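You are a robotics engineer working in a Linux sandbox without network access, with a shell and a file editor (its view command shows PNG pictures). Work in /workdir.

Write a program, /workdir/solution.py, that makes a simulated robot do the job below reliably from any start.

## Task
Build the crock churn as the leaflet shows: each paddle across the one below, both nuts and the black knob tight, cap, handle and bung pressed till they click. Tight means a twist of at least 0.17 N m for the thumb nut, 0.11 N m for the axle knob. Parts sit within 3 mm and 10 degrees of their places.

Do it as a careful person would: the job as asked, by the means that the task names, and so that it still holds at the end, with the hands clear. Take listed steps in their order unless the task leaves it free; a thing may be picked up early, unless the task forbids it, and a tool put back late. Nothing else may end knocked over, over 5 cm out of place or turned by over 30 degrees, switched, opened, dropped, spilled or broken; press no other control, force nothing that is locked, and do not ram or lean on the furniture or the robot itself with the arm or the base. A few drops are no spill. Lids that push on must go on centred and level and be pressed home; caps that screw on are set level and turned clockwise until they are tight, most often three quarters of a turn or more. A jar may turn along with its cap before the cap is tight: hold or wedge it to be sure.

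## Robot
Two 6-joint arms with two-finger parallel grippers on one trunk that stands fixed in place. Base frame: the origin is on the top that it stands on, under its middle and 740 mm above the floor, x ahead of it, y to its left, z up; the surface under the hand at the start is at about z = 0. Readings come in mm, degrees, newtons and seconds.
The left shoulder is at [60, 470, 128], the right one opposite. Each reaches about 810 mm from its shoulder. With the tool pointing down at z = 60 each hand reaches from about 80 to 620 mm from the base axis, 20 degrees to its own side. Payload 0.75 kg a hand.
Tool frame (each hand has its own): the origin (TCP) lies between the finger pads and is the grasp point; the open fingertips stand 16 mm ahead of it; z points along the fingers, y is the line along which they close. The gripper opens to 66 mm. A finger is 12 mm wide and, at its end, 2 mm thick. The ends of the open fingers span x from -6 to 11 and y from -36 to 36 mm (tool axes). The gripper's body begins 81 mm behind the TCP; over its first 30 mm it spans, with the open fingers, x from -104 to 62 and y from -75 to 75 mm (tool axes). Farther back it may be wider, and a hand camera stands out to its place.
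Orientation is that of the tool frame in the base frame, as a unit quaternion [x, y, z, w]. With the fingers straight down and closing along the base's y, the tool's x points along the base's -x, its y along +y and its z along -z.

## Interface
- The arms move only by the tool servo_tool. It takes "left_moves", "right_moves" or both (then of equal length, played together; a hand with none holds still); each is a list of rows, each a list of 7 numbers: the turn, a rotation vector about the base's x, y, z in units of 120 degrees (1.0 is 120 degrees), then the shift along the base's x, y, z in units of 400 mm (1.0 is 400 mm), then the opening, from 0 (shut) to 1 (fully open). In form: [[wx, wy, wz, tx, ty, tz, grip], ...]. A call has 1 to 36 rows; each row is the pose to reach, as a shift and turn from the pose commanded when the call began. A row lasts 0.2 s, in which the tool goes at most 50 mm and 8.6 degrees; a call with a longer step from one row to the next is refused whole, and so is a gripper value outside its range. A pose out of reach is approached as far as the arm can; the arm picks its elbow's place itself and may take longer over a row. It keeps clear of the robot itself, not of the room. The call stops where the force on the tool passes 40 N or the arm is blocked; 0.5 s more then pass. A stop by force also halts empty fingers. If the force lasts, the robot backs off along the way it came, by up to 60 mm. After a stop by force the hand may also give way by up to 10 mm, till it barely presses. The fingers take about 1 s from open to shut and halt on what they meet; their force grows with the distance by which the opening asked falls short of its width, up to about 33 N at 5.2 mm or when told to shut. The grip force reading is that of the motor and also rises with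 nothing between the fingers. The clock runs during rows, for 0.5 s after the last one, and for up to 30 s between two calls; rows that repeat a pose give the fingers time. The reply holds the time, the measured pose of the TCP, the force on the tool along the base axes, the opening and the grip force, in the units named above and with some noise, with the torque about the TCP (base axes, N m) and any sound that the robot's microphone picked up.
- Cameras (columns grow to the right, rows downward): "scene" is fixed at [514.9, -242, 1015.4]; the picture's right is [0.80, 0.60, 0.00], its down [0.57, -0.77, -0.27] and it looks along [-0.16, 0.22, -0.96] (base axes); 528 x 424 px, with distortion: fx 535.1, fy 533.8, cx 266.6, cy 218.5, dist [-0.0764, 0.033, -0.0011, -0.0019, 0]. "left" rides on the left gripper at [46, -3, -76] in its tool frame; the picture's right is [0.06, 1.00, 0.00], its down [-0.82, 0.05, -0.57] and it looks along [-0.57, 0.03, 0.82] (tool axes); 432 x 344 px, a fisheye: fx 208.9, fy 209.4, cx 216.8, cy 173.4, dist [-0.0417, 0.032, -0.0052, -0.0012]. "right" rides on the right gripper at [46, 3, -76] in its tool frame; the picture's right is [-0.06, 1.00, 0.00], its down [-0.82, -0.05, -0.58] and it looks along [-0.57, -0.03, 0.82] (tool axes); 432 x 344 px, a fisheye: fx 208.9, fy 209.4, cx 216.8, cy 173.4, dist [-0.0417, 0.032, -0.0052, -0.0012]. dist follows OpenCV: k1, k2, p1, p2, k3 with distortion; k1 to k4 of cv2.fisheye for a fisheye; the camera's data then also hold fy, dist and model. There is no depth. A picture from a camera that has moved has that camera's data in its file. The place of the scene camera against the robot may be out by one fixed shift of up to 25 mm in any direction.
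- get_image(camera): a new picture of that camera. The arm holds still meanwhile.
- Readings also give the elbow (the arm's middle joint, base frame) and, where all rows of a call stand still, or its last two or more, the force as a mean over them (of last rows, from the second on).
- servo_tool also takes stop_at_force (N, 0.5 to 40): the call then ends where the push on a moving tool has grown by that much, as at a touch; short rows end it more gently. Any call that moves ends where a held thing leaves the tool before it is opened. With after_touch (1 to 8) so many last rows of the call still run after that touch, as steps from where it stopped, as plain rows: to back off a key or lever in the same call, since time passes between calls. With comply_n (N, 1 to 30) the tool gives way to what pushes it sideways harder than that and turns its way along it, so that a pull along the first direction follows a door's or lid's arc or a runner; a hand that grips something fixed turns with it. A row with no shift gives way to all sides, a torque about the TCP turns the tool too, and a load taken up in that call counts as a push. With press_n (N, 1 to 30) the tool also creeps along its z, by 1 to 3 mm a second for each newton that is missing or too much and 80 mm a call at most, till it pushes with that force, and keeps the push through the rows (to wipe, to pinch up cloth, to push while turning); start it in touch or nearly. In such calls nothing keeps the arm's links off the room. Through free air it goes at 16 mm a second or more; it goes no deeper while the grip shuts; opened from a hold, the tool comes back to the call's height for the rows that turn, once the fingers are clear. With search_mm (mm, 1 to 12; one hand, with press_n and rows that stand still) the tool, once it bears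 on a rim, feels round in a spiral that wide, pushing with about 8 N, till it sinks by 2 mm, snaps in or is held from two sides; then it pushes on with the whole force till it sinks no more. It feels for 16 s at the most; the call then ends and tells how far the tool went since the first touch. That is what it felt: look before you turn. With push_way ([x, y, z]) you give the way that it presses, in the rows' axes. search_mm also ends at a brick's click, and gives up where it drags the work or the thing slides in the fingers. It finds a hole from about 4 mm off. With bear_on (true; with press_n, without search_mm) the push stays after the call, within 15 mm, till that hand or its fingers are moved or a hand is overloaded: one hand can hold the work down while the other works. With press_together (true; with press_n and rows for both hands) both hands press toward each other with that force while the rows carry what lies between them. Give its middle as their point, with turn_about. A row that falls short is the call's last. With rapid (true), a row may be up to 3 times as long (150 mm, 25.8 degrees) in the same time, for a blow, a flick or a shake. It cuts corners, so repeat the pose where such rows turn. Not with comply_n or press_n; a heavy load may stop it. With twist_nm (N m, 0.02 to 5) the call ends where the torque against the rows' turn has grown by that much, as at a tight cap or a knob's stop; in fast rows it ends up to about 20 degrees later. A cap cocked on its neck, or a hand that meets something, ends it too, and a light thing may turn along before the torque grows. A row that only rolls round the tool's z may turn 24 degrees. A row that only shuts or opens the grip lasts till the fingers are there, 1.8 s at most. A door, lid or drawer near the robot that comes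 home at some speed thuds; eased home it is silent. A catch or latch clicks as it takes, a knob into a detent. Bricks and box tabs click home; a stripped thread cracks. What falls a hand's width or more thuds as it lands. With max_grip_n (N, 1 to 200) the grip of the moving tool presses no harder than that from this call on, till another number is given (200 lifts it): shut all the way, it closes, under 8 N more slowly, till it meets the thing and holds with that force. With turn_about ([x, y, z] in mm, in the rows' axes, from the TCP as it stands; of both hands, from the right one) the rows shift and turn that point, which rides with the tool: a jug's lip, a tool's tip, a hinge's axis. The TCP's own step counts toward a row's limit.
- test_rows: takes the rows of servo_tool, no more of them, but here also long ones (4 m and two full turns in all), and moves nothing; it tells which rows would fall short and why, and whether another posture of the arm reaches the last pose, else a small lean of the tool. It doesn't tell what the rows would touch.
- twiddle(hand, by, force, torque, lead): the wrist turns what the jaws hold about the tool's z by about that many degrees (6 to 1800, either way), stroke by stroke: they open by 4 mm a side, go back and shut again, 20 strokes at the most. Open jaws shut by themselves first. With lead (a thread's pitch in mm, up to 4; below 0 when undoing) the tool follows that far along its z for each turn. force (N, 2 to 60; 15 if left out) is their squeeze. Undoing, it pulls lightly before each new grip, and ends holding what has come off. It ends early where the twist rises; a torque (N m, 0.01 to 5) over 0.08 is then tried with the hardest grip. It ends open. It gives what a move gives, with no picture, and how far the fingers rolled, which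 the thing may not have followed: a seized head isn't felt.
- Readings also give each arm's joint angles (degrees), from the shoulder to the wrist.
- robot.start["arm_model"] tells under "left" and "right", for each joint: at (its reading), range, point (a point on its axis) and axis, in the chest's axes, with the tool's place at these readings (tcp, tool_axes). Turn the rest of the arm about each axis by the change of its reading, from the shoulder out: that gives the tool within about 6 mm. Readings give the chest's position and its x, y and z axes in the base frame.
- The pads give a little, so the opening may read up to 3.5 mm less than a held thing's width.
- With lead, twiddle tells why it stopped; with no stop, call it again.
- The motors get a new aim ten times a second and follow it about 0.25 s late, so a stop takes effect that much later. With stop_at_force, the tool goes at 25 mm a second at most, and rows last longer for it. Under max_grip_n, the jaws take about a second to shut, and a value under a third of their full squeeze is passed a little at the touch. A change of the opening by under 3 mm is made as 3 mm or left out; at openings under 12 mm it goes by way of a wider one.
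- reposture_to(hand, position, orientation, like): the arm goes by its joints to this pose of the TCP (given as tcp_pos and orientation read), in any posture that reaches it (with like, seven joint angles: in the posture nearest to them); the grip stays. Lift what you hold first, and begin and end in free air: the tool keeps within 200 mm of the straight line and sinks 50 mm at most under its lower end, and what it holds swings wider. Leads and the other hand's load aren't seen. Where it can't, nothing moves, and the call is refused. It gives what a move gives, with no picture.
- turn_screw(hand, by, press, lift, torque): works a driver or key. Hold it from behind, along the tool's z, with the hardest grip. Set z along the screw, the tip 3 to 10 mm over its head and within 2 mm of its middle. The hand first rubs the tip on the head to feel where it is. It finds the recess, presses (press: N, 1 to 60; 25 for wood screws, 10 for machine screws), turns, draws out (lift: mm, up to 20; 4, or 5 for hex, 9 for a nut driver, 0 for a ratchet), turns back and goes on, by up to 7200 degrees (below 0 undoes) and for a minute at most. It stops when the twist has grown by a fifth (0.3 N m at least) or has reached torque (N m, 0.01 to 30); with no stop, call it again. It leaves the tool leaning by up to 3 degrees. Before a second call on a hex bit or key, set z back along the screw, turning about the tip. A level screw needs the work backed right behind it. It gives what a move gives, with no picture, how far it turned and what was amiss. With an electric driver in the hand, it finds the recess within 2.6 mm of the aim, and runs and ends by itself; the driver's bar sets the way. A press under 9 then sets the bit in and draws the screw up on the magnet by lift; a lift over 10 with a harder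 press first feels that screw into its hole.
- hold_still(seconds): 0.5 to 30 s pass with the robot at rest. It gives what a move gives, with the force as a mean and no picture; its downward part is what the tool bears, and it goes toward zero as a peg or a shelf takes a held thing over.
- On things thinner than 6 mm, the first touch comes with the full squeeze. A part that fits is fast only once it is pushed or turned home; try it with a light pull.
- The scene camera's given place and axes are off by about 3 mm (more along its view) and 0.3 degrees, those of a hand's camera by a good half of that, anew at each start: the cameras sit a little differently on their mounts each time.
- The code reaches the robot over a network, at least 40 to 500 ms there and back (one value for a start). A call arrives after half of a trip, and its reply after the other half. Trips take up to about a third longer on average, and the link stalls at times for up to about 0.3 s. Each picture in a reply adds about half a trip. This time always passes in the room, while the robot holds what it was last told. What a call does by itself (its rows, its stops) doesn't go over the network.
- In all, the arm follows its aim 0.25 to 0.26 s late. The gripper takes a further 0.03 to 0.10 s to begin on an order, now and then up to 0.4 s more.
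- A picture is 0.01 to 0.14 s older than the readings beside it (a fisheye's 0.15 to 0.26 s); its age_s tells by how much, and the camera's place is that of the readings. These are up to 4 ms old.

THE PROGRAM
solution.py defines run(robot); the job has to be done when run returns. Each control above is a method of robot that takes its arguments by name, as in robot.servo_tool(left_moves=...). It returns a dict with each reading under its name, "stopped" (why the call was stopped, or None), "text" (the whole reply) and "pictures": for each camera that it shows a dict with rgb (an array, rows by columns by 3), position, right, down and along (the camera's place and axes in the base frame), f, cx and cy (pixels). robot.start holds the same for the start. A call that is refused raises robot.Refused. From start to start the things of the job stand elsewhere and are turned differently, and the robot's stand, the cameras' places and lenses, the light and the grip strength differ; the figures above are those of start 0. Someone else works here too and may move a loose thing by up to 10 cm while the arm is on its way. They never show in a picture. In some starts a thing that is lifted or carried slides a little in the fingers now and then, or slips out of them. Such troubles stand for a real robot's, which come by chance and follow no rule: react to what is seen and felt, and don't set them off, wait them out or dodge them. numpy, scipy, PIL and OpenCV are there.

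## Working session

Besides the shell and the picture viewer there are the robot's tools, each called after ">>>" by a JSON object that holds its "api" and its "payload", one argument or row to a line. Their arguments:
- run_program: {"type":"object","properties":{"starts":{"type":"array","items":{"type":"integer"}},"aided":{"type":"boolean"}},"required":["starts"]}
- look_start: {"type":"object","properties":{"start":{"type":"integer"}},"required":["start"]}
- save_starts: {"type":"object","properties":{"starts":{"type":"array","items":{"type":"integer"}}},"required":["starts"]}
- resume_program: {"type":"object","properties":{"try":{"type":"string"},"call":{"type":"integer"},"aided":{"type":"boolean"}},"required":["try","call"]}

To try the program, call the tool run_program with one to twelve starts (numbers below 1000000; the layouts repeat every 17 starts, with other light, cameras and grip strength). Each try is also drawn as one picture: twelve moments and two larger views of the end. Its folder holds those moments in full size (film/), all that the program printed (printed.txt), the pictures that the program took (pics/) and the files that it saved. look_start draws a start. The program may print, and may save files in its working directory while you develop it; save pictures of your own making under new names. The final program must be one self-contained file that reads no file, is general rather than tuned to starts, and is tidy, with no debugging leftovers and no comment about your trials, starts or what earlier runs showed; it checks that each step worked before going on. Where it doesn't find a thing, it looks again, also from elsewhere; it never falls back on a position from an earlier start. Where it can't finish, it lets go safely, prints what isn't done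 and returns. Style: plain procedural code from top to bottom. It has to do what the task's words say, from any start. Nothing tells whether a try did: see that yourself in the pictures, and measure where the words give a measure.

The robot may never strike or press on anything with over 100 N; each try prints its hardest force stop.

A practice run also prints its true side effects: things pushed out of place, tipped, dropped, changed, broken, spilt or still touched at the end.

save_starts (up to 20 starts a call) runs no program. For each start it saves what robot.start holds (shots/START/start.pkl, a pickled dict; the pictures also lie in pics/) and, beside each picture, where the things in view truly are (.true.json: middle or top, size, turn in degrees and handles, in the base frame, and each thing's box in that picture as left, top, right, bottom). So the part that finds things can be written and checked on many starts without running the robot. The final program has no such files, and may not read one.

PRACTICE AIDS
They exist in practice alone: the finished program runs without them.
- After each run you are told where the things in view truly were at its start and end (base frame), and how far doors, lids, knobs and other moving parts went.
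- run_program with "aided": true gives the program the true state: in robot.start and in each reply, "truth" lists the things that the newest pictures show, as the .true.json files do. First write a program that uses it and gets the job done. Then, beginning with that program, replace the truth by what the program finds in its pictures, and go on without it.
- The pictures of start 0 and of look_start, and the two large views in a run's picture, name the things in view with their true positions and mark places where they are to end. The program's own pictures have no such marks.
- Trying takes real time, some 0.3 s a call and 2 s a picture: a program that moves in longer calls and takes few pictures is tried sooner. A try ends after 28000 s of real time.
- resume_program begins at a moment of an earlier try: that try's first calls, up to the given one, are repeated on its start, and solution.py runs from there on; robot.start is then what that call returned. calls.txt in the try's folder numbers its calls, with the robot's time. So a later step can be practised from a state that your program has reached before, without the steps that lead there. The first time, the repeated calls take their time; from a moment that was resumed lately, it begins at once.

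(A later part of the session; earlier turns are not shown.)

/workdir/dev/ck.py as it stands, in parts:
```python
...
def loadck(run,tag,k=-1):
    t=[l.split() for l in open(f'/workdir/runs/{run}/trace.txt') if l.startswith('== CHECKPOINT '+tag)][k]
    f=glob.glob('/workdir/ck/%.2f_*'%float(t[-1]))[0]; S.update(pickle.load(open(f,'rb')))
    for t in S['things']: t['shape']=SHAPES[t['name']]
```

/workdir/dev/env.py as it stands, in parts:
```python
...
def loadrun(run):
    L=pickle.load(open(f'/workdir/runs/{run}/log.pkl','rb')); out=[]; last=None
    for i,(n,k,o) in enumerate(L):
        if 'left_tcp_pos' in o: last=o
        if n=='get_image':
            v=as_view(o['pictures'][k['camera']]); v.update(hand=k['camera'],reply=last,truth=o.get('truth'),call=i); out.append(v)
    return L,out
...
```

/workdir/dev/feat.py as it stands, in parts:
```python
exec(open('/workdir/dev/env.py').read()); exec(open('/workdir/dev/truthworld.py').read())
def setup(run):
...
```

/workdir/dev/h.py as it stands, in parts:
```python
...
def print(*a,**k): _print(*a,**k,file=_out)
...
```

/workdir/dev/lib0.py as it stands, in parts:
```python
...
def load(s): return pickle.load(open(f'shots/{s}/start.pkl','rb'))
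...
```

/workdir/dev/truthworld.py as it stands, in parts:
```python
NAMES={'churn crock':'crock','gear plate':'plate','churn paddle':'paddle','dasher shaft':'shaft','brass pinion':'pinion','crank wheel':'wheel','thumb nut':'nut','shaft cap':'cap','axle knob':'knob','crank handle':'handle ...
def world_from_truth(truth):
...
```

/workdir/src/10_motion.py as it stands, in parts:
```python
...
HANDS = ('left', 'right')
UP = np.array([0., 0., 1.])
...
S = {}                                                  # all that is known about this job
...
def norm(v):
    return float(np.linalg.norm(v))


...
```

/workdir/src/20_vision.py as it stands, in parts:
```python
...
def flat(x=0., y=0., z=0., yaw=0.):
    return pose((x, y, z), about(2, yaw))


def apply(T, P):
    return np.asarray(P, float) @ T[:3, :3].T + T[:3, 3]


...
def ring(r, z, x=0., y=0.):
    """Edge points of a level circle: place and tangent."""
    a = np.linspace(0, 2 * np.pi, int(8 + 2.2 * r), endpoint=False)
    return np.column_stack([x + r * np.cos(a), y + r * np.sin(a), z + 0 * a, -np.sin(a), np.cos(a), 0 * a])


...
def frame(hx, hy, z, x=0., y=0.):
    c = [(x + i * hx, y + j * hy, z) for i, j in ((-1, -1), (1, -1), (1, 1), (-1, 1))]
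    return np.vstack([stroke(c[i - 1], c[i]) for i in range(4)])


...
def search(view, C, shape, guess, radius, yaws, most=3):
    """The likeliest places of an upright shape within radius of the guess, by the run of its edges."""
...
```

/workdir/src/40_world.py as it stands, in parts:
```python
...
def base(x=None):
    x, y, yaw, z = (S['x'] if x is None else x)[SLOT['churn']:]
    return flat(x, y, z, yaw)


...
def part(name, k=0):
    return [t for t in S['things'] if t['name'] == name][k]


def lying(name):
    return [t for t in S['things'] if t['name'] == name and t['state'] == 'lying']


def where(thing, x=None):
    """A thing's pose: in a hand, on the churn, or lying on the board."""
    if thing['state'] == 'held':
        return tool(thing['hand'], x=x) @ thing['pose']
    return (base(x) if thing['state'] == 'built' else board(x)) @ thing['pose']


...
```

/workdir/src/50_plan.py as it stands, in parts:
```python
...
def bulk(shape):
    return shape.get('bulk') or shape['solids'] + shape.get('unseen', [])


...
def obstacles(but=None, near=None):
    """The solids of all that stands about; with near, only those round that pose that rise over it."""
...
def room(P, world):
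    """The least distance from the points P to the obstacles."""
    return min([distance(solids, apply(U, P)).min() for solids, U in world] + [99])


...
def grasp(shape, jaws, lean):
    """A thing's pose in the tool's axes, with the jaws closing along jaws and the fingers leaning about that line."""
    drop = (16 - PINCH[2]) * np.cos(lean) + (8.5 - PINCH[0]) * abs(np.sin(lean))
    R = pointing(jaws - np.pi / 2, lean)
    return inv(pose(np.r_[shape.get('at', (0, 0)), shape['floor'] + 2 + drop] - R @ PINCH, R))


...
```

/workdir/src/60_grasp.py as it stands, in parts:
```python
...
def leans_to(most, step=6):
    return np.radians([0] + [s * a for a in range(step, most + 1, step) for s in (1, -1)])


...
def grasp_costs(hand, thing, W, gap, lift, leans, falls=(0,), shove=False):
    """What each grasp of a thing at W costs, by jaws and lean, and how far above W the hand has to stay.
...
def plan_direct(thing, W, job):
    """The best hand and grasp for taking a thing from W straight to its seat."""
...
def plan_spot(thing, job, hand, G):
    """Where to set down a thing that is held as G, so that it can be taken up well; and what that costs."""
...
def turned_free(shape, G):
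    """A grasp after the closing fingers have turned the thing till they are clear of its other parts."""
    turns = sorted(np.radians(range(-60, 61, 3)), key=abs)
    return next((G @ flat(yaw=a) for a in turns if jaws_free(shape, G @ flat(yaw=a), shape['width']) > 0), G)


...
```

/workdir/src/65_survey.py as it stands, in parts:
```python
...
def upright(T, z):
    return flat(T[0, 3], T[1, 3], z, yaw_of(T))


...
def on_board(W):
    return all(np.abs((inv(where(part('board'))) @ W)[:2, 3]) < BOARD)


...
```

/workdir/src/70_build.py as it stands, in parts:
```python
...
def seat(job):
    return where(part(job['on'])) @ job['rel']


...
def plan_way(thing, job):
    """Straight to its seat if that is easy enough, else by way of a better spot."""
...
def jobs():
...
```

```bash
cd /workdir; for d in runs/027_*; do echo $d; cat $d/printed.txt; grep -h "TROUBLE" $d/trace.txt | cut -c1-220; done; ./show 027_start24 0 160 330 | grep -v "dip\|settle\|travel" | head -40
```

```text
runs/027_start17
TROUBLE the wheel is not where it was @ 1018.9 #543 put_in/fetch/take_up/find_again []
runs/027_start18
TROUBLE the paddle sits askew in the fingers @ 441.8 #220 put_in/engage/sight/make_sure_it_fits []
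TROUBLE the right arm cannot get there past the leaflet @ 449.7 #223 recover/free_hands/set_down/go/guarded []
TROUBLE the nut is not where it was @ 573.9 #288 put_in/fetch/take_up/find_again []
runs/027_start22
TROUBLE the paddle sits askew in the fingers @ 274.1 #132 put_in/engage/sight/make_sure_it_fits []
TROUBLE the nut is not on its thread @ 690.6 #371 put_in/screw_home/straddle []
TROUBLE the cap is not in its place @ 1169.8 #691 put_in/check []
TROUBLE the wheel slipped out of the fingers @ 1239.3 #731 put_in/engage/travel/follow/send/send ['stopped in row 5 (right hand): the held thing left the tool; the commanded pose is now the measured one']
TROUBLE the wheel does not go on @ 1370.8 #801 put_in/engage []
runs/027_start24
TROUBLE the paddle is not where it was @ 321.3 #137 put_in/fetch/take_up/find_again []
TROUBLE no hand can bring the paddle to its place @ 365.6 #160 put_in/fetch/plan_way []
TROUBLE no hand can bring the paddle to its place @ 440.1 #183 put_in/fetch/plan_way []
TROUBLE no hand can bring the paddle to its place @ 514.1 #206 put_in/fetch/plan_way []
TROUBLE no hand can bring the paddle to its place @ 588.1 #229 put_in/fetch/plan_way []
TROUBLE no hand can bring the paddle to its place @ 661.7 #252 put_in/fetch/plan_way []
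  12.7 #7 find_ground True board [1.7 -39.5 0.0 | tilt 0.0 0.0 yaw 180.0] leaflet [1.7 222.2 -10.0 | tilt 0.0 0.0 yaw -0.5]
  27.0 #10 see_landmark 0.76 [328.9 -53.5 135.3  10.2]
  27.0 #10 see_landmark 0.90 [329.1 -53.4 135.3  10.2]
  39.3 #15 see_landmark 0.79 [317.1 -60.6 135.1   9.5]
  39.3 #15 see_landmark 0.90 [317.2 -60.5 135.1   9.4]
  39.3 #15 get_bearings board [1.7 -39.6 0.0 | tilt 0.0 0.0 yaw -180.0] leaflet [1.6 221.9 -10.0 | tilt 0.0 0.0 yaw -0.5]
----- 0 shaft
  45.5 #18 see_landmark 0.90 [317.2 -60.5 135.1   9.4]
  79.5 #37 survey cpu 52 plate 0.74 [-242, 29, 12, 0] wheel 0.72 [270, 32, 0, 2] paddle 0.88 [-182, -87, 0, 180] paddle 0.88 [-307, -87, 0, 180] paddle 0.84 [-308, -150, 0, 180] paddle 0.82 [-182, -150, 0, -180] shaft 0.55 [161, 45, 0, 165] nut 0.79 [146, -140, 0, 180] nut 0.75 [208, -140, 0, 180] knob 0.74 [270, -139, 0, -180] 
  79.5 #37 plan_way shaft right cost 34 
 120.0 #41 see_lying shaft True 0.70 [144.8 50.2 0.0 | tilt 0.0 0.0 yaw 165.3]
 120.0 #41 plan_way shaft right cost 34 
 122.4 #43 see_lying shaft True 0.71 [145.4 50.3 0.0 | tilt 0.0 0.0 yaw 179.6]
 122.4 #43 plan_way shaft right cost 33 
 127.1 #45 see_lying shaft True 0.80 [145.0 50.5 0.0 | tilt 0.0 0.0 yaw -179.4]
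 131.6 #48 see_lying shaft True 0.81 [145.1 50.2 0.0 | tilt 0.0 0.0 yaw 179.0]
 137.2 #50 set_jaws 0.0 -> 9.1 
 139.5 #51 go right miss [-0.6  0.  -4.4] F [0.2, 0.9, -3.6] [144.0 50.0 23.8 | tilt 0.3 -0.2 yaw 178.6] 
 139.5 #52 see_held shaft 0.73 [ 2.44 -0.06 96.13] rot [  0.   -0.2 -93.4] gap 9.1
 143.8 #54 see_held shaft 0.64 [ 2.76 -0.23 95.89] rot [  0.2  -0.3 -92.4] gap 9.1
 143.8 #54 see_landmark 0.81 [317.2 -59.9 135.2   9.6]
 149.9 #57 see_held shaft 0.65 [ 1.78 -0.27 96.55] rot [ -1.2  -0.3 -92.5] gap 9.1
 149.9 #57 see_landmark 0.72 [317.3 -60.3 135.1   9. ]
 153.1 #58 touch shaft 0 0 -> 10.8 (entry 14.0)
 155.4 #59 go right miss [-0.1  0.2  2.6] F [4.0, 6.4, 4.3] [-1.0 -0.7 7.6 | tilt 0.4 1.0 yaw -179.6] 
 156.7 #60 set_jaws 18.0 -> 18.2 
 158.9 #61 go right miss [ 1.3 -1.4  1.4] F [4.2, 7.2, 0.3]  
```

```bash
cd /workdir; ls -l --time-style=full-iso runs/027_start*/log.pkl runs/027_start*/solution.py | awk '{print $7,$9}'; ./show 027_start18 395 475 190 | grep -v "settle\|see_landmark"; echo; ./show 027_start22 245 300 190 | grep -v "settle\|see_landmark"
```

```text
10:17:01.429845436 runs/027_start17/log.pkl
09:19:46.215723362 runs/027_start17/solution.py
10:16:56.817845241 runs/027_start18/log.pkl
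09:19:44.540053844 runs/027_start18/solution.py
10:22:46.597859994 runs/027_start22/log.pkl
09:19:45.689700522 runs/027_start22/solution.py
09:37:10.317744583 runs/027_start24/log.pkl
09:19:45.678959449 runs/027_start24/solution.py
 396.1 #193 travel right miss [-1.2  0.6  4.7]
 396.1 #194 see_held paddle 0.67 [11.37 -0.02 19.44] rot [  41.7    0.1 -135.6] gap 22.6
 398.5 #195 go right miss [-1.3 -0.2 -1.7] F [0.9, 0.0, 1.4] [-290.6 28.4 24.3 | tilt -0.2 -0.1 yaw -105.1] 
 400.3 #196 go right miss [-2.4 -1.5  3.1] F [1.5, 0.0, 2.0] [-291.9 26.8 22.2 | tilt 0.2 0.5 yaw -105.5] 
 401.3 #197 set_jaws 38.0 -> 37.6 
 403.5 #198 go right miss [-2.   0.7  0.3] F [-1.0, -1.5, -2.8]  
 403.5 #198 plan_way paddle right cost 34 
 407.8 #199 travel right miss [ 0.4 -1.6  0.4]
 407.8 #200 see_lying paddle True 0.87 [-292.6 27.2 22.0 | tilt 0.0 0.0 yaw -104.8]
 411.9 #202 dip h 15.4 at 16.6 err 2.56 -0.02 -> tool [-293.6 24.9 56.7 | tilt -0.4 -1.3 yaw 75.3] Fz -1 
 411.9 #203 see_lying paddle True 0.74 [-292.6 27.3 22.0 | tilt 0.0 0.0 yaw -105.0]
 414.4 #204 dip h 0.0 at -1.0 err -1.46 1.02 -> tool [-292.6 23.5 39.0 | tilt 0.2 -0.5 yaw 74.9] Fz 0 
 415.7 #205 set_jaws 0.0 -> 22.6 
 418.0 #206 go right miss [ 0.7  1.  -1.5] F [0.6, 0.6, -2.1] [-291.6 29.7 51.5 | tilt 0.0 -0.6 yaw -104.9] 
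 418.0 #207 see_held paddle 0.66 [ 4.05  0.06 16.73] rot [  0.9  -0.6 179.5] gap 22.6
 421.4 #208 travel right miss [-3.1  2.3  0.2]
 421.4 #209 see_held paddle 0.63 [ 4.09  0.04 16.46] rot [  0.8  -0.5 179.8] gap 22.6
 421.4 #209 see_built shaft 0.56 [1.0 0.7 7.8 | tilt 1.0 -1.0 yaw -177.6]
 425.4 #211 dip h 18.0 at 19.3 err -0.08 -0.37 -> [2.4 -1.3 125.1 | tilt 0.2 1.0 yaw -87.8] Fz 2 
 425.4 #212 see_held paddle 0.63 [ 4.33 -0.01 15.69] rot [  1.5  -0.2 179.6] gap 22.6
 425.4 #212 see_built shaft 0.57 [1.5 1.2 7.8 | tilt -0.1 -1.2 yaw -177.7]
 429.2 #213 dip h -7.0 at -0.5 err 0.24 -0.07 -> [1.2 -0.5 105.3 | tilt 0.7 -2.2 yaw -87.5] Fz 4 
 429.2 #213 touch paddle 0 0 -> 39.0 (entry 39.5)
 431.7 #214 dip h 20.0 at 18.7 err 1.01 0.07 -> [1.4 0.0 124.5 | tilt 0.2 0.3 yaw -87.6] Fz -1 
 431.7 #215 see_held paddle 0.48 [ 4.86  0.02 14.26] rot [   3.9    0.3 -178.8] gap 22.6
 431.7 #215 see_built shaft 0.65 [1.6 1.3 7.8 | tilt -0.3 -1.1 yaw -177.5]
 436.4 #217 dip h 18.0 at 17.7 err -0.55 0.34 -> [1.4 -1.3 123.5 | tilt -1.2 1.2 yaw -87.7] Fz 0 
 439.6 #218 dip h -7.0 at 0.4 err -0.17 -0.41 -> [0.6 -0.8 106.2 | tilt -0.6 -0.9 yaw -87.6] Fz 7 
 439.6 #218 touch paddle 0 0 -> 39.9 (entry 39.5)
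 441.8 #219 dip h 20.0 at 19.8 err 0.25 -0.41 -> [0.6 -0.6 125.6 | tilt -1.0 1.3 yaw -87.7] Fz -1 
 441.8 #220 see_held paddle 0.55 [ 4.47  0.06 10.63] rot [ -19.5   -0.2 -178.6] gap 22.6
 441.8 #220 see_built shaft 0.55 [1.5 1.3 7.8 | tilt -0.9 -1.1 yaw -177.5]
TROUBLE the paddle sits askew in the fingers @ 441.8 #220 put_in/engage/sight/make_sure_it_fits []
Trouble with the paddle: the paddle sits askew in the fingers.
 444.2 #221 go right miss [ 0.4 -0.4 -0.1] F [0.5, 2.6, -0.7] [0.8 -0.6 135.7 | tilt -2.1 24.2 yaw -88.2] 
 449.7 #222 travel right miss [1.6 0.1 1.1]
 449.7 #223 see_held paddle 0.72 [ 0.04 -0.01 10.4 ] rot [ -45.7   -0.4 -178. ] gap 22.6
TROUBLE the right arm cannot get there past the leaflet @ 449.7 #223 recover/free_hands/set_down/go/guarded []
Trouble with the paddle: the right arm cannot get there past the leaflet.
 459.1 #225 travel right miss [-1.9  0.9 -1.3]
 459.1 #226 see_held paddle 0.83 [-0.05 -0.37 10.53] rot [ -45.7   -1.1 -178.3] gap 22.6
 460.9 #227 go right miss [ 1.  -1.3  1.6] F [-3.1, 1.4, 0.9] [-289.4 25.7 27.6 | tilt -0.3 0.1 yaw 120.3] 
 462.9 #228 go right miss [ 0.2 -3.4  8.1] F [0.7, -0.6, 7.7] [-290.2 23.4 27.3 | tilt -0.4 1.2 yaw 120.1] 
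 464.5 #229 set_jaws 38.0 -> 37.4 
 466.7 #230 go right miss [-0.1  0.5 -3.1] F [1.3, 0.8, -3.9]  
 467.6 #231 set_jaws 37.6 -> 37.6 
 470.0 #232 go right miss [ 0.2  0.4 -2.4] F [2.2, -0.7, -3.2]  
 470.0 #232 recover lying finished False
 470.0 #232 plan_way paddle right cost 35 

 247.3 #114 travel right miss [4.1 0.5 4.2]
 247.3 #115 see_lying paddle True 0.83 [-290.5 26.1 22.0 | tilt 0.0 0.0 yaw -148.6]
 251.4 #117 dip h 15.4 at 16.0 err 2.06 -1.47 -> tool [-292.7 24.7 56.1 | tilt -0.5 -1.3 yaw 39.1] Fz 1 
 251.4 #118 see_lying paddle True 0.78 [-291.0 25.9 22.0 | tilt 0.0 0.0 yaw -148.5]
 253.8 #119 dip h 0.0 at -0.1 err 0.93 0.85 -> tool [-291.7 24.3 39.9 | tilt 0.2 -0.3 yaw 39.0] Fz -0 
 254.8 #120 set_jaws 0.0 -> 22.4 
 257.0 #121 go right miss [ 0.5  2.3 -0.9] F [-2.9, -2.2, -1.5] [-291.3 27.7 51.2 | tilt 0.4 -0.3 yaw -148.4] 
 257.0 #122 see_held paddle 0.61 [ 1.86 -0.3  17.12] rot [  -0.7   -0.9 -172.1] gap 22.4
 260.4 #123 travel right miss [1.  1.3 0.9]
 260.4 #124 see_held paddle 0.67 [ 1.59 -0.16 18.12] rot [  -0.    -1.1 -171.8] gap 22.4
 260.4 #124 see_built shaft 0.61 [0.7 -0.3 7.7 | tilt -0.2 0.7 yaw -179.0]
 264.4 #126 dip h 18.0 at 16.3 err -0.30 0.35 -> [0.8 0.5 122.0 | tilt -0.6 3.1 yaw -89.0] Fz 0 
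 264.4 #127 see_held paddle 0.66 [ 1.57 -0.2  18.01] rot [   0.8   -1.  -171.8] gap 22.4
 264.4 #127 see_built shaft 0.61 [1.6 -0.3 7.7 | tilt 1.0 -0.1 yaw -178.4]
 268.7 #129 dip h 18.0 at 16.0 err 1.07 0.16 -> [3.3 0.4 121.6 | tilt 0.7 1.5 yaw -88.5] Fz -4 
 271.8 #130 dip h -7.0 at 3.0 err -2.35 0.43 -> [4.1 -2.7 108.7 | tilt 1.0 0.7 yaw -88.3] Fz 4 
 271.8 #130 touch paddle 0 0 -> 68.5 (entry 65.5)
 274.1 #131 dip h 20.0 at 18.8 err -3.19 0.58 -> [4.4 -3.6 124.4 | tilt 0.4 2.6 yaw -88.4] Fz 0 
 274.1 #132 see_held paddle 0.59 [ 4.32 -0.1  14.36] rot [  28.7    0.2 -167.2] gap 22.4
 274.1 #132 see_built shaft 0.32 [1.6 -0.3 7.7 | tilt 1.0 -0.1 yaw -178.4]
TROUBLE the paddle sits askew in the fingers @ 274.1 #132 put_in/engage/sight/make_sure_it_fits []
Trouble with the paddle: the paddle sits askew in the fingers.
 276.4 #133 go right miss [ 0.4 -2.2  4.6] F [1.5, 3.7, -0.9] [4.4 -3.4 140.2 | tilt 4.0 -24.9 yaw -92.3] 
 281.6 #134 travel right miss [-0.4 -0.6  3.5]
 281.6 #135 see_held paddle 0.62 [ 4.17 -0.14 14.52] rot [  28.7    0.  -167.2] gap 22.4
 283.8 #136 go right miss [ 0.3 -0.3  0.4] F [0.7, -1.0, 0.6] [-288.1 27.5 26.4 | tilt 0.1 0.3 yaw -120.0] 
 285.8 #137 go right miss [-1.1 -3.7  7.4] F [-4.6, -1.3, 5.0] [-289.6 23.8 26.5 | tilt 0.5 1.4 yaw -120.0] 
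 287.3 #138 set_jaws 38.0 -> 38.4 
 289.5 #139 go right miss [-0.9 -2.9  4.6] F [1.7, 2.0, 0.3]  
 290.3 #140 set_jaws 38.4 -> 38.4 
 292.7 #141 go right miss [-0.3 -2.5  3.2] F [4.0, 3.2, -0.1]  
 292.7 #141 recover lying finished False
 292.7 #141 plan_way paddle right cost 42 
 295.5 #142 travel right miss [ 1.9  1.8 -0.9]
 295.5 #143 see_lying paddle True 0.75 [-288.1 24.5 22.0 | tilt 0.0 0.0 yaw -120.2]
 299.3 #145 dip h 15.4 at 13.9 err 1.10 -0.33 -> tool [-290.1 21.6 54.0 | tilt -0.4 -1.6 yaw 52.1] Fz 0 
 299.3 #146 see_lying paddle True 0.69 [-288.3 24.2 22.0 | tilt 0.0 0.0 yaw -120.4]
```

```bash
cd /workdir; ./show 027_start22 672 715 170 | grep -v "settle\|roll" | tail -32; echo; ./show 027_start22 1160 1185 170 | grep -v "settle\|see_landmark"| tail -12; echo;  ./show 027_start22 1300 1440 170 | grep -v "settle\|see_landmark\|dip"
```

```text
 672.7 #359 see_landmark 0.67 [317.1 -62.6 138.    8. ]
 672.7 #359 see_built nut 0.76 [-71.3 -2.1 98.2 | tilt -0.8 -0.5 yaw -0.9]
 675.4 #360 dip h 7.0 at 6.8 err 1.14 0.37 -> tool [-71.2 -0.8 120.7 | tilt -0.1 -0.7 yaw -110.8] Fz -0 
 677.0 #361 dip h 0.0 at 0.6 err 0.73 -0.45 -> tool [-70.3 -0.7 114.6 | tilt 0.2 0.2 yaw -110.9] Fz 0 
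straddle ? KeyError('tc')
 679.1 #362 set_jaws 0.0 -> 24.4 
 685.8 #367 set_jaws 37.5 -> 37.4 
 690.6 #371 see_landmark 0.67 [316.7 -63.2 138.6   8. ]
 690.6 #371 see_built nut 0.23 [-71.0 2.8 98.2 | tilt -0.0 0.0 yaw -1.0]
TROUBLE the nut is not on its thread @ 690.6 #371 put_in/screw_home/straddle []
Trouble with the nut: the nut is not on its thread.
 691.9 #372 set_jaws 37.4 -> 37.4 
 694.3 #373 go right miss [ 0.5  2.  -2.4] F [-4.7, -6.3, -4.8]  
 699.5 #375 travel right miss [-1.9 -1.2 -0.5]
 699.5 #376 see_landmark 0.79 [319.  -61.7 135.9   8.1]
 699.5 #376 see_built nut 0.73 [-71.5 -0.7 99.1 | tilt -2.3 0.5 yaw 89.0]
 699.5 #376 see_built nut 0.75 [-71.7 -0.5 99.8 | tilt -2.1 0.3 yaw 89.1]
 699.5 #376 see_built nut 0.76 [-71.9 -0.3 100.4 | tilt -2.1 -0.2 yaw 89.2]
 699.5 #376 look_at_seat 0.76 [-71.9 -0.3 100.4 | tilt -2.1 -0.2 yaw 89.2]
 699.5 #376 recover built finished False
 708.1 #379 travel right miss [-0.2 -0.4 -3.5]
 712.9 #383 see_landmark 0.77 [317.  -62.1 137.5   8.1]
 712.9 #383 see_built nut 0.74 [-71.8 -2.1 98.8 | tilt -0.8 -1.1 yaw -0.9]
 714.9 #384 go right miss [ 0.3 -0.4  3. ] F [0.2, -0.1, -2.8]  

1173.4 #693 go right miss [-0.2  0.1  2.3] F [-9.0, -14.5, -7.4]  
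1175.2 #694 travel right miss [ 0.8  2.3 -0.4]
1175.2 #695 see_built cap 0.77 [-0.4 -2.2 110.0 | tilt -0.8 3.4 yaw 121.3]
1175.2 #695 see_built cap 0.77 [-0.4 -1.8 111.5 | tilt -1.0 3.8 yaw 121.4]
1175.2 #695 see_built cap 0.77 [-0.5 -1.5 113.0 | tilt -0.9 4.1 yaw 121.4]
1175.2 #695 look_at_seat 0.77 [-0.4 -1.8 111.5 | tilt -1.0 3.8 yaw 121.4]
1175.2 #695 recover built finished True
1177.2 #696 travel right miss [-0.7 -1.1  0.5]
1177.2 #697 see_built cap 0.76 [-0.4 -2.0 111.3 | tilt -1.0 3.9 yaw 121.4]
1177.2 #697 check cap None TRUTH 
----- 10 wheel
1177.2 #697 plan_way wheel left cost 66 relay

1300.1 #761 travel right miss [-2.3 -0.9 -7.4]
1300.1 #762 see_lying wheel True 0.79 [235.5 58.5 0.0 | tilt 0.0 0.0 yaw 25.3]
1303.4 #765 see_lying wheel True 0.72 [235.3 58.5 0.0 | tilt 0.0 0.0 yaw 25.4]
1308.5 #768 set_jaws 0.0 -> 20.5 
1310.5 #769 go right miss [ -1.1   2.6 -14.6] F [-0.3, -1.1, -5.9] [233.7 61.8 14.2 | tilt 0.6 -1.3 yaw 25.4] 
1310.5 #770 see_held wheel 0.56 [ 3.59  0.08 26.54] rot [  0.4   0.6 113.1] gap 20.0
1314.3 #771 travel right miss [ 1.5 -0.5 -4.5]
1314.3 #772 see_held wheel 0.60 [ 3.33  0.07 26.82] rot [  0.3   0.2 113.4] gap 20.0
1318.1 #775 see_held wheel 0.64 [ 3.21  0.03 26.98] rot [  0.    0.2 113.3] gap 20.0
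1321.9 #776 touch wheel 0 0 -> 22.0 (entry 21.0)
1324.1 #778 see_held wheel 0.64 [ 3.28  0.01 26.92] rot [  0.3   0.1 113.1] gap 20.0
1327.4 #779 touch wheel 0 0 -> 22.1 (entry 21.0)
1329.6 #781 see_held wheel 0.61 [ 3.35  0.09 26.95] rot [  0.4   0.3 113.4] gap 20.0
1333.3 #782 touch wheel 1.1 0 -> 21.6 (entry 21.0)
1335.5 #784 see_held wheel 0.60 [ 3.42  0.11 26.89] rot [  0.5   0.3 113. ] gap 20.0
1339.0 #785 touch wheel -1.1 0 -> 18.1 (entry 21.0)
1341.4 #787 see_held wheel 0.62 [ 3.39  0.12 26.88] rot [  0.4   0.4 113.2] gap 20.0
1345.1 #788 touch wheel 0 1.1 -> 18.3 (entry 21.0)
1347.5 #790 see_held wheel 0.63 [ 3.32  0.06 26.98] rot [  0.4   0.2 112.7] gap 20.0
1351.0 #791 touch wheel 0 -1.1 -> 23.3 (entry 21.0)
1353.2 #793 see_held wheel 0.61 [ 3.37  0.04 26.93] rot [  0.7   0.3 112.1] gap 20.0
1356.9 #794 touch wheel 0 0 -> 19.5 (entry 21.0)
1359.3 #796 see_held wheel 0.63 [ 3.31  0.07 26.96] rot [  0.4   0.2 112.7] gap 20.0
1362.8 #797 touch wheel 2 0 -> 21.6 (entry 21.0)
1365.0 #799 see_held wheel 0.63 [ 3.37  0.09 26.88] rot [  0.5   0.2 112.7] gap 20.0
1368.5 #800 touch wheel -2 0 -> 22.9 (entry 21.0)
TROUBLE the wheel does not go on @ 1370.8 #801 put_in/engage []
Trouble with the wheel: the wheel does not go on.
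1372.4 #802 go right miss [-0.1  0.8 -0.6] F [1.1, 1.6, -4.5] [0.1 46.7 144.9 | tilt -0.2 2.4 yaw 0.1] 
1377.2 #803 travel right miss [-1.9  1.6  2.4]
1377.2 #804 see_held wheel 0.59 [ 3.45 -0.15 31.54] rot [  1.   -0.  111.9] gap 20.0
1379.0 #805 go right miss [-0.8  0.7  0.4] F [-0.6, -1.2, -2.3] [230.4 56.6 4.4 | tilt 0.2 0.2 yaw 14.2] 
1381.0 #806 go right miss [-0.1 -0.2  3.5] F [-0.7, -1.1, 0.7] [231.3 55.6 0.5 | tilt -0.2 0.4 yaw 14.0] 
1382.2 #807 set_jaws 35.6 -> 36.0 
1384.5 #808 go right miss [ 0.3 -0.7 -0.1] F [0.3, 4.2, -3.7]  
1385.4 #809 set_jaws 36.0 -> 36.0 
1387.8 #810 go right miss [-1.1  1.  -1.3] F [-0.7, -5.3, -5.6]  
1387.8 #810 recover lying finished False
1387.8 #810 plan_way wheel right cost 38 
1389.5 #811 travel right miss [-1.  -1.3  4.6]
1389.5 #812 see_lying wheel True 0.79 [230.6 56.2 0.0 | tilt 0.0 0.0 yaw 12.7]
1393.5 #815 see_lying wheel True 0.67 [231.0 55.6 0.0 | tilt 0.0 0.0 yaw 13.0]
1397.2 #817 set_jaws 0.0 -> 20.8 
1399.2 #818 go right miss [ -1.2   2.1 -12.8] F [-0.6, 0.3, -5.6] [229.7 57.6 16.3 | tilt 1.0 -1.3 yaw 13.2] 
1399.2 #819 see_held wheel 0.64 [ 1.77 -0.11 26.77] rot [  0.1  -0.1 105.5] gap 20.7
1403.0 #820 travel right miss [ 0.9  0.9 -3.1]
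1403.0 #821 see_held wheel 0.61 [ 2.12 -0.17 26.48] rot [  0.3  -0.2 114.1] gap 20.0
1407.2 #824 see_held wheel 0.56 [ 2.34 -0.19 26.37] rot [  0.4  -0.3 115. ] gap 20.0
1410.8 #825 touch wheel 0 0 -> 17.6 (entry 21.0)
1413.5 #826 go right miss [-0.1  0.2  4.3] F [1.2, 4.5, 4.3] [0.5 46.0 95.8 | tilt 0.2 -0.2 yaw -0.1] 
1415.1 #827 go right miss [0.6 0.5 4.2] F [0.0, 1.3, 2.0] [0.6 45.9 95.7 | tilt -0.1 0.3 yaw -0.2] 
1416.1 #828 set_jaws 29.6 -> 30.0 
1418.5 #829 go right miss [-0.2  1.4  3.8] F [-0.8, 0.2, -1.6]  
1420.3 #830 travel right miss [-0.2 -2.6  2.8]
1420.3 #831 see_built wheel 0.72 [0.1 45.3 95.0 | tilt 0.5 -0.0 yaw 2.0]
1420.3 #831 check wheel None TRUTH 
----- 11 knob
1420.3 #831 plan_way knob left cost 59 relay
1426.3 #833 travel right miss [-3.9  0.6  5.9]
1430.0 #834 travel left miss [-0.1 -2.  -0.7]
1430.0 #835 see_lying knob True 0.69 [273.2 -146.9 0.0 | tilt 0.0 0.0 yaw 178.8]
1434.0 #838 see_lying knob True 0.76 [273.5 -146.7 0.0 | tilt 0.0 0.0 yaw 178.8]
1437.7 #840 set_jaws 0.0 -> 23.1 
```

```bash
cd /workdir; grep -h "survey cpu" runs/027_start22/trace.txt | cut -c1-40; cat > dev/touch.py <<'E'
import sys,glob,re
from collections import defaultdict
seq=defaultdict(list)
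for r in sys.argv[1:]:
  for d in sorted(glob.glob('/workdir/runs/%s_start*'%r)):
    cur=None
    for l in open(d+'/trace.txt'):
        m=re.search(r'touch (\w+) (\S+) (\S+) -> (\S+) \(entry (\S+)\)',l)
        if 'set_jaws' in l: cur=None
        if m:
            if cur is None: cur=[]; seq[m[1]].append(cur)
            cur.append('%.1f'%(float(m[4])-float(m[5])))
for k,v in seq.items(): print(k,len(v),'first ok %d:'%sum(len(c)==1 for c in v),' | '.join(' '.join(c) for c in v))
E
python dev/touch.py 024 027
```

```text
  75.3 #36 survey cpu 49 plate 0.73 [-24
1282.5 #758 survey cpu 119 wheel 0.74 [2
shaft 12 first ok 12: -6.3 | -7.3 | -5.6 | -6.6 | -7.3 | -5.4 | -5.6 | -4.3 | -5.6 | -7.0 | -5.9 | -3.2
paddle 48 first ok 38: 3.2 -0.1 -6.8 | -1.6 -5.3 | -7.1 | 1.0 1.1 -1.8 1.2 0.8 -1.0 0.9 0.3 -5.4 | -7.3 | -6.9 | -6.9 | -6.6 | -1.2 5.1 -3.4 -3.0 -7.9 | -7.3 | -9.3 | -7.6 | -8.0 | -4.9 | 7.8 7.7 -7.1 | -6.5 | -6.7 | -6.1 | -7.2 | -5.9 | -6.3 | -5.8 | -8.0 | -6.7 | -7.3 | -5.8 | -7.7 | -6.3 | -6.7 | -9.2 | -6.7 | -7.2 | -6.9 | -9.4 | 0.9 -3.9 | -7.4 | -4.9 | 5.5 -1.6 -3.8 | -7.0 | -0.5 0.4 | -6.4 | -6.5 | 3.0 | 7.9 -7.3 | -7.6 | -2.6 -7.6 | -7.3 | -6.6
plate 11 first ok 8: -3.0 | -8.0 | -5.7 | -3.2 | -1.8 -2.5 -0.7 -2.3 -2.0 -5.4 | -4.9 | -4.9 | -5.1 | -0.1 -3.0 | -0.7 -1.3 -4.6 | -6.3
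nut 22 first ok 20: -2.9 | 0.1 -0.1 -0.1 -3.3 | -5.7 | -3.5 | -3.1 | -2.5 | -2.8 | -2.7 | -3.1 | -3.0 | -2.8 | -3.5 | -2.6 | -3.6 | -3.8 | -3.5 | -3.3 | -3.1 | -0.2 -3.1 | -3.5 | -2.8 | -3.4
pinion 11 first ok 11: -6.0 | -4.5 | -5.9 | -9.2 | -8.0 | -7.7 | -8.1 | -6.1 | -8.2 | -5.8 | -7.4
cap 11 first ok 10: -6.5 | -0.5 -0.8 -6.8 | -6.3 | -7.4 | -6.9 | -6.1 | -6.6 | -5.7 | -7.1 | -6.1 | -6.2
wheel 12 first ok 11: -8.4 | -7.7 | -3.6 | -6.9 | -7.2 | -8.7 | -6.8 | -8.1 | -5.3 | -8.0 | 1.0 1.1 0.6 -2.9 -2.7 2.3 -1.5 0.6 1.9 | -3.4
knob 11 first ok 7: -2.0 | -2.5 | -1.5 | -1.9 | -2.9 | 0.1 -1.8 | 0.6 -2.1 | -0.3 -2.2 | -2.3 | 0.0 -2.0 | -1.7
handle 11 first ok 10: -0.4 -6.5 | -6.5 | -8.7 | -7.7 | -7.8 | -7.4 | -7.3 | -8.6 | -6.5 | -6.2 | -9.5
bung 10 first ok 10: -1.6 | -1.3 | -0.3 | -0.6 | -1.6 | -1.8 | -2.7 | -1.2 | -1.2 | -0.9
```

```bash
cd /workdir; cat > dev/t.py <<'E'
exec(open('/workdir/dev/env.py').read()); exec(open('/workdir/dev/truthworld.py').read())
import re
for run in '017_start1 022_start18 022_start20 024_start22 024_start23'.split():
    L=pickle.load(open(f'/workdir/runs/{run}/log.pkl','rb'))
    tr_=open(f'/workdir/runs/{run}/trace.txt').read(); i=tr_.index('is not where it was'); name=tr_[:i].split()[-1]
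    c=int(re.findall(r' #(\d+) ',tr_[:i])[-1])
    sc=[(k,o['truth']) for k,(n,a,o) in enumerate(L) if n=='get_image' and a['camera']=='scene']
    a=sc[0][1]; b=[t for k,t in sc if k>c]
    if not b: continue
    f=lambda T:[(t['centre'][:2],t['yaw']) for t in T if NAMES.get(t['name'])==name]
    print(run,name,f(a),'->',f(b[0]))
E
python dev/t.py; grep -h "survey" runs/027_start17/trace.txt runs/027_start18/trace.txt | cut -c1-420
```

```text
  80.9 #37 survey cpu 40 plate 0.81 [-237, 32, 12, 0] wheel 0.78 [272, 29, 0, -1] paddle 0.89 [-302, -84, 0, 0] paddle 0.85 [-178, -148, 0, 0] paddle 0.84 [-302, -148, 0, 0] paddle 0.82 [-178, -85, 0, 0] shaft 0.72 [145, 48, 0, -1] nut 0.83 [145, -142, 0, 0] nut 0.82 [208, -142, 0, 0] handle 0.78 [332, -143, 0, 0] knob 0.77 [271, -143, 0, 0] cap 0.72 [208, -71, 0, 0] bung 0.67 [301, -71, 0, 0] pinion 0.67 [146, -71, 
1063.2 #566 survey cpu 70 wheel 0.78 [194, 36, 0, 2] handle 0.78 [329, -132, 0, 2] knob 0.74 [269, -133, 0, 2] bung 0.69 [297, -62, 0, 2]
  73.0 #36 survey cpu 47 plate 0.80 [-243, 29, 12, 0] wheel 0.78 [270, 28, 0, 2] paddle 0.88 [-308, -87, 0, -180] paddle 0.87 [-182, -87, 0, -180] paddle 0.87 [-308, -150, 0, -180] paddle 0.86 [-183, -150, 0, 180] shaft 0.64 [148, 40, 0, -166] nut 0.81 [146, -141, 0, 180] knob 0.79 [270, -143, 0, 180] nut 0.79 [208, -141, 0, 180] handle 0.75 [331, -143, 0, 180] cap 0.70 [208, -72, 0, 180] pinion 0.66 [146, -71, 0, 18
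 611.8 #312 survey cpu 90 wheel 0.78 [269, 28, 0, 1] knob 0.81 [268, -143, 0, 180] nut 0.78 [99, -78, 0, 180] nut 0.77 [206, -141, 0, 180] cap 0.70 [206, -71, 0, 180] pinion 0.67 [145, -71, 0, -180] handle 0.66 [329, -143, 0, 180] bung 0.59 [298, -72, 0, 180]Traceback (most recent call last):
  File "/workdir/dev/t.py", line 8, in <module>
    a=sc[0][1]; b=[t for k,t in sc if k>c]
      ~~^^^
IndexError: list index out of range
```

```bash
cd /workdir; cat > dev/mc.py <<'E'
exec(open('/workdir/dev/feat.py').read())
rng=np.random.default_rng(int(sys.argv[3]) if len(sys.argv)>3 else 1); N=int(sys.argv[2])
V=setup('021_start%s'%sys.argv[1]); world_from_truth(V[0]['truth']); J=jobs(); t0=time.time()
def gap_to(thing):
    W=where(thing); P=np.vstack([(ring(s['r'],0,*s['at']) if 'r' in s else frame(*s['half'],0,*s['at']))[:,:3] for s in bulk(thing['shape'])])
    return room(apply(W,P)+3*UP,obstacles(thing))
for job in J:
    thing=min(lying(job['name']),key=lambda t:norm((where(t)-seat(job))[:2,3])); home=thing['pose']; bad=[]; n=0; costs=[]
    while n<N and job['name'] not in ('shaft','plate'):
        a=rng.uniform(0,7); d=rng.uniform(50,100); thing['pose']=flat(d*np.cos(a),d*np.sin(a))@home
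        if not on_board(where(thing)) or gap_to(thing)<4: continue
        n+=1
        try: costs.append(plan_way(thing,job)['cost'])
        except Trouble: bad.append('%s g%.0f'%((inv(base())@where(thing))[:2,3].round().astype(int).tolist(),gap_to(thing)))
    thing['pose']=home; way=plan_way(thing,job)
    print(job['name'],'%.0fs'%(time.time()-t0),'cost %.0f'%way['cost'],'moved: max %.0f'%max(costs+[0]),'bad %d/%d'%(len(bad),n),*bad,flush=True)
    thing.update(state='built',pose=inv(base())@seat(job))
E
(python dev/mc.py 18 20 > /tmp/mc1 2>&1 &); python dev/mc.py 17 20; sleep 20; cat /tmp/mc1
```

```text
shaft 0s cost 33 moved: max 0 bad 0/0
paddle 26s cost 47 moved: max 104 bad 2/20 [-272, -51] g10 [-220, -50] g9
paddle 34s cost 44 moved: max 66 bad 0/20
paddle 44s cost 36 moved: max 86 bad 2/20 [-244, -50] g10 [-239, -45] g4
paddle 51s cost 39 moved: max 64 bad 0/20
plate 51s cost 37 moved: max 0 bad 0/0
nut 69s cost 87 moved: max 117 bad 0/20
nut 86s cost 90 moved: max 160 bad 0/20
pinion 107s cost 52 moved: max 103 bad 0/20
cap 126s cost 45 moved: max 95 bad 0/20
wheel 128s cost 33 moved: max 35 bad 0/20
knob 139s cost 96 moved: max 151 bad 1/20 [312, -183] g25
handle 149s cost 97 moved: max 129 bad 0/20
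bung 158s cost 55 moved: max 115 bad 0/20
shaft 0s cost 33 moved: max 0 bad 0/0
paddle 31s cost 89 moved: max 152 bad 6/20 [-158, -180] g15 [-147, -178] g16 [-157, -173] g10 [-239, -129] g10 [-270, -112] g12 [-226, -49] g8
paddle 71s cost 116 moved: max 199 bad 5/20 [-118, -182] g99 [-134, -175] g87 [-204, -54] g14 [-95, -172] g99 [-91, -173] g99
paddle 99s cost 88 moved: max 197 bad 9/20 [-217, -46] g5 [-247, -166] g9 [-331, -180] g18 [-274, -177] g16 [-287, -169] g5 [-340, -168] g7 [-319, -182] g14 [-260, -55] g15 [-337, -178] g17
paddle 133s cost 128 moved: max 128 bad 5/20 [-234, -178] g99 [-354, -165] g99 [-234, -181] g99 [-367, -155] g99 [-220, -180] g99
plate 133s cost 35 moved: max 0 bad 0/0
nut 165s cost 55 moved: max 72 bad 0/20
nut 165s cost 33 moved: max 43 bad 0/20
```

```bash
cd /workdir; cat /tmp/mc1 | tail -7; cat > dev/t.py <<'E'
exec(open('/workdir/dev/feat.py').read())
V=setup('021_start18'); world_from_truth(V[0]['truth']); J=jobs(); print(S['right']['links'])
job=J[0]; t=part('shaft'); t.update(state='built',pose=inv(base())@seat(job))
job=J[1]; P=lying('paddle'); thing=P[0]; shape=thing['shape']
for t in P[1:]: t['state']='gone'
plan_direct(thing,where(thing),job)
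for xy in ((-118,-182),(-95,-172),(-234,-178),(-354,-165),(-367,-155),(-308,-150),(-204,-54),(-226,-49),(-260,-55),(-239,-45)):
    thing['pose']=upright(base()@flat(*xy),0); out=[]
    for hand in HANDS:
        for gap in (66,42,33):
            leans=leans_to(54,3); take=grasp_costs(hand,thing,where(thing),gap,45,leans,shove=True)[0]
            i,j=np.unravel_index(take.argmin(),take.shape)
            if np.isfinite(take.min()):
                G=grasp(shape,np.radians(shape['jaws'][i]),leans[j])
                out.append('%s/%d: n %d cost %.0f jaws %.0f lean %.0f spot %.0f'%(hand[0],gap,np.isfinite(take).sum(),take.min(),shape['jaws'][i],np.degrees(leans[j]),plan_spot(thing,job,hand,turned_free(shape,G))[0]))
    print(xy,[round(norm((where(thing)[:3,3]-S[h]['shoulder'])[:2])) for h in HANDS],*out,sep=' | ')
E
python dev/t.py
```

```text
paddle 71s cost 116 moved: max 199 bad 5/20 [-118, -182] g99 [-134, -175] g87 [-204, -54] g14 [-95, -172] g99 [-91, -173] g99
paddle 99s cost 88 moved: max 197 bad 9/20 [-217, -46] g5 [-247, -166] g9 [-331, -180] g18 [-274, -177] g16 [-287, -169] g5 [-340, -168] g7 [-319, -182] g14 [-260, -55] g15 [-337, -178] g17
paddle 133s cost 128 moved: max 128 bad 5/20 [-234, -178] g99 [-354, -165] g99 [-234, -181] g99 [-367, -155] g99 [-220, -180] g99
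plate 133s cost 35 moved: max 0 bad 0/0
nut 165s cost 55 moved: max 72 bad 0/20
nut 165s cost 33 moved: max 43 bad 0/20
pinion 191s cost 63 moved: max 77 bad 0/20
(305.8449443754139, 300.0226324796181, 199.74128266334927)
(-118, -182) | [678, 657] | l/66: n 165 cost 51 jaws 270 lean 33 spot inf | l/42: n 150 cost 51 jaws 270 lean 33 spot inf | l/33: n 133 cost 51 jaws 270 lean 33 spot inf
(-95, -172) | [655, 647] | l/66: n 227 cost 44 jaws 270 lean 27 spot inf | l/42: n 199 cost 44 jaws 270 lean 27 spot inf | l/33: n 174 cost 44 jaws 270 lean 27 spot inf
(-234, -178) | [794, 666]
(-354, -165) | [914, 687]
(-367, -155) | [928, 683]
(-308, -150) | [869, 657] | r/66: n 10 cost 83 jaws 322 lean 48 spot 71
(-204, -54) | [776, 538]
(-226, -49) | [798, 538]
(-260, -55) | [831, 552]
(-239, -45) | [812, 537]
```

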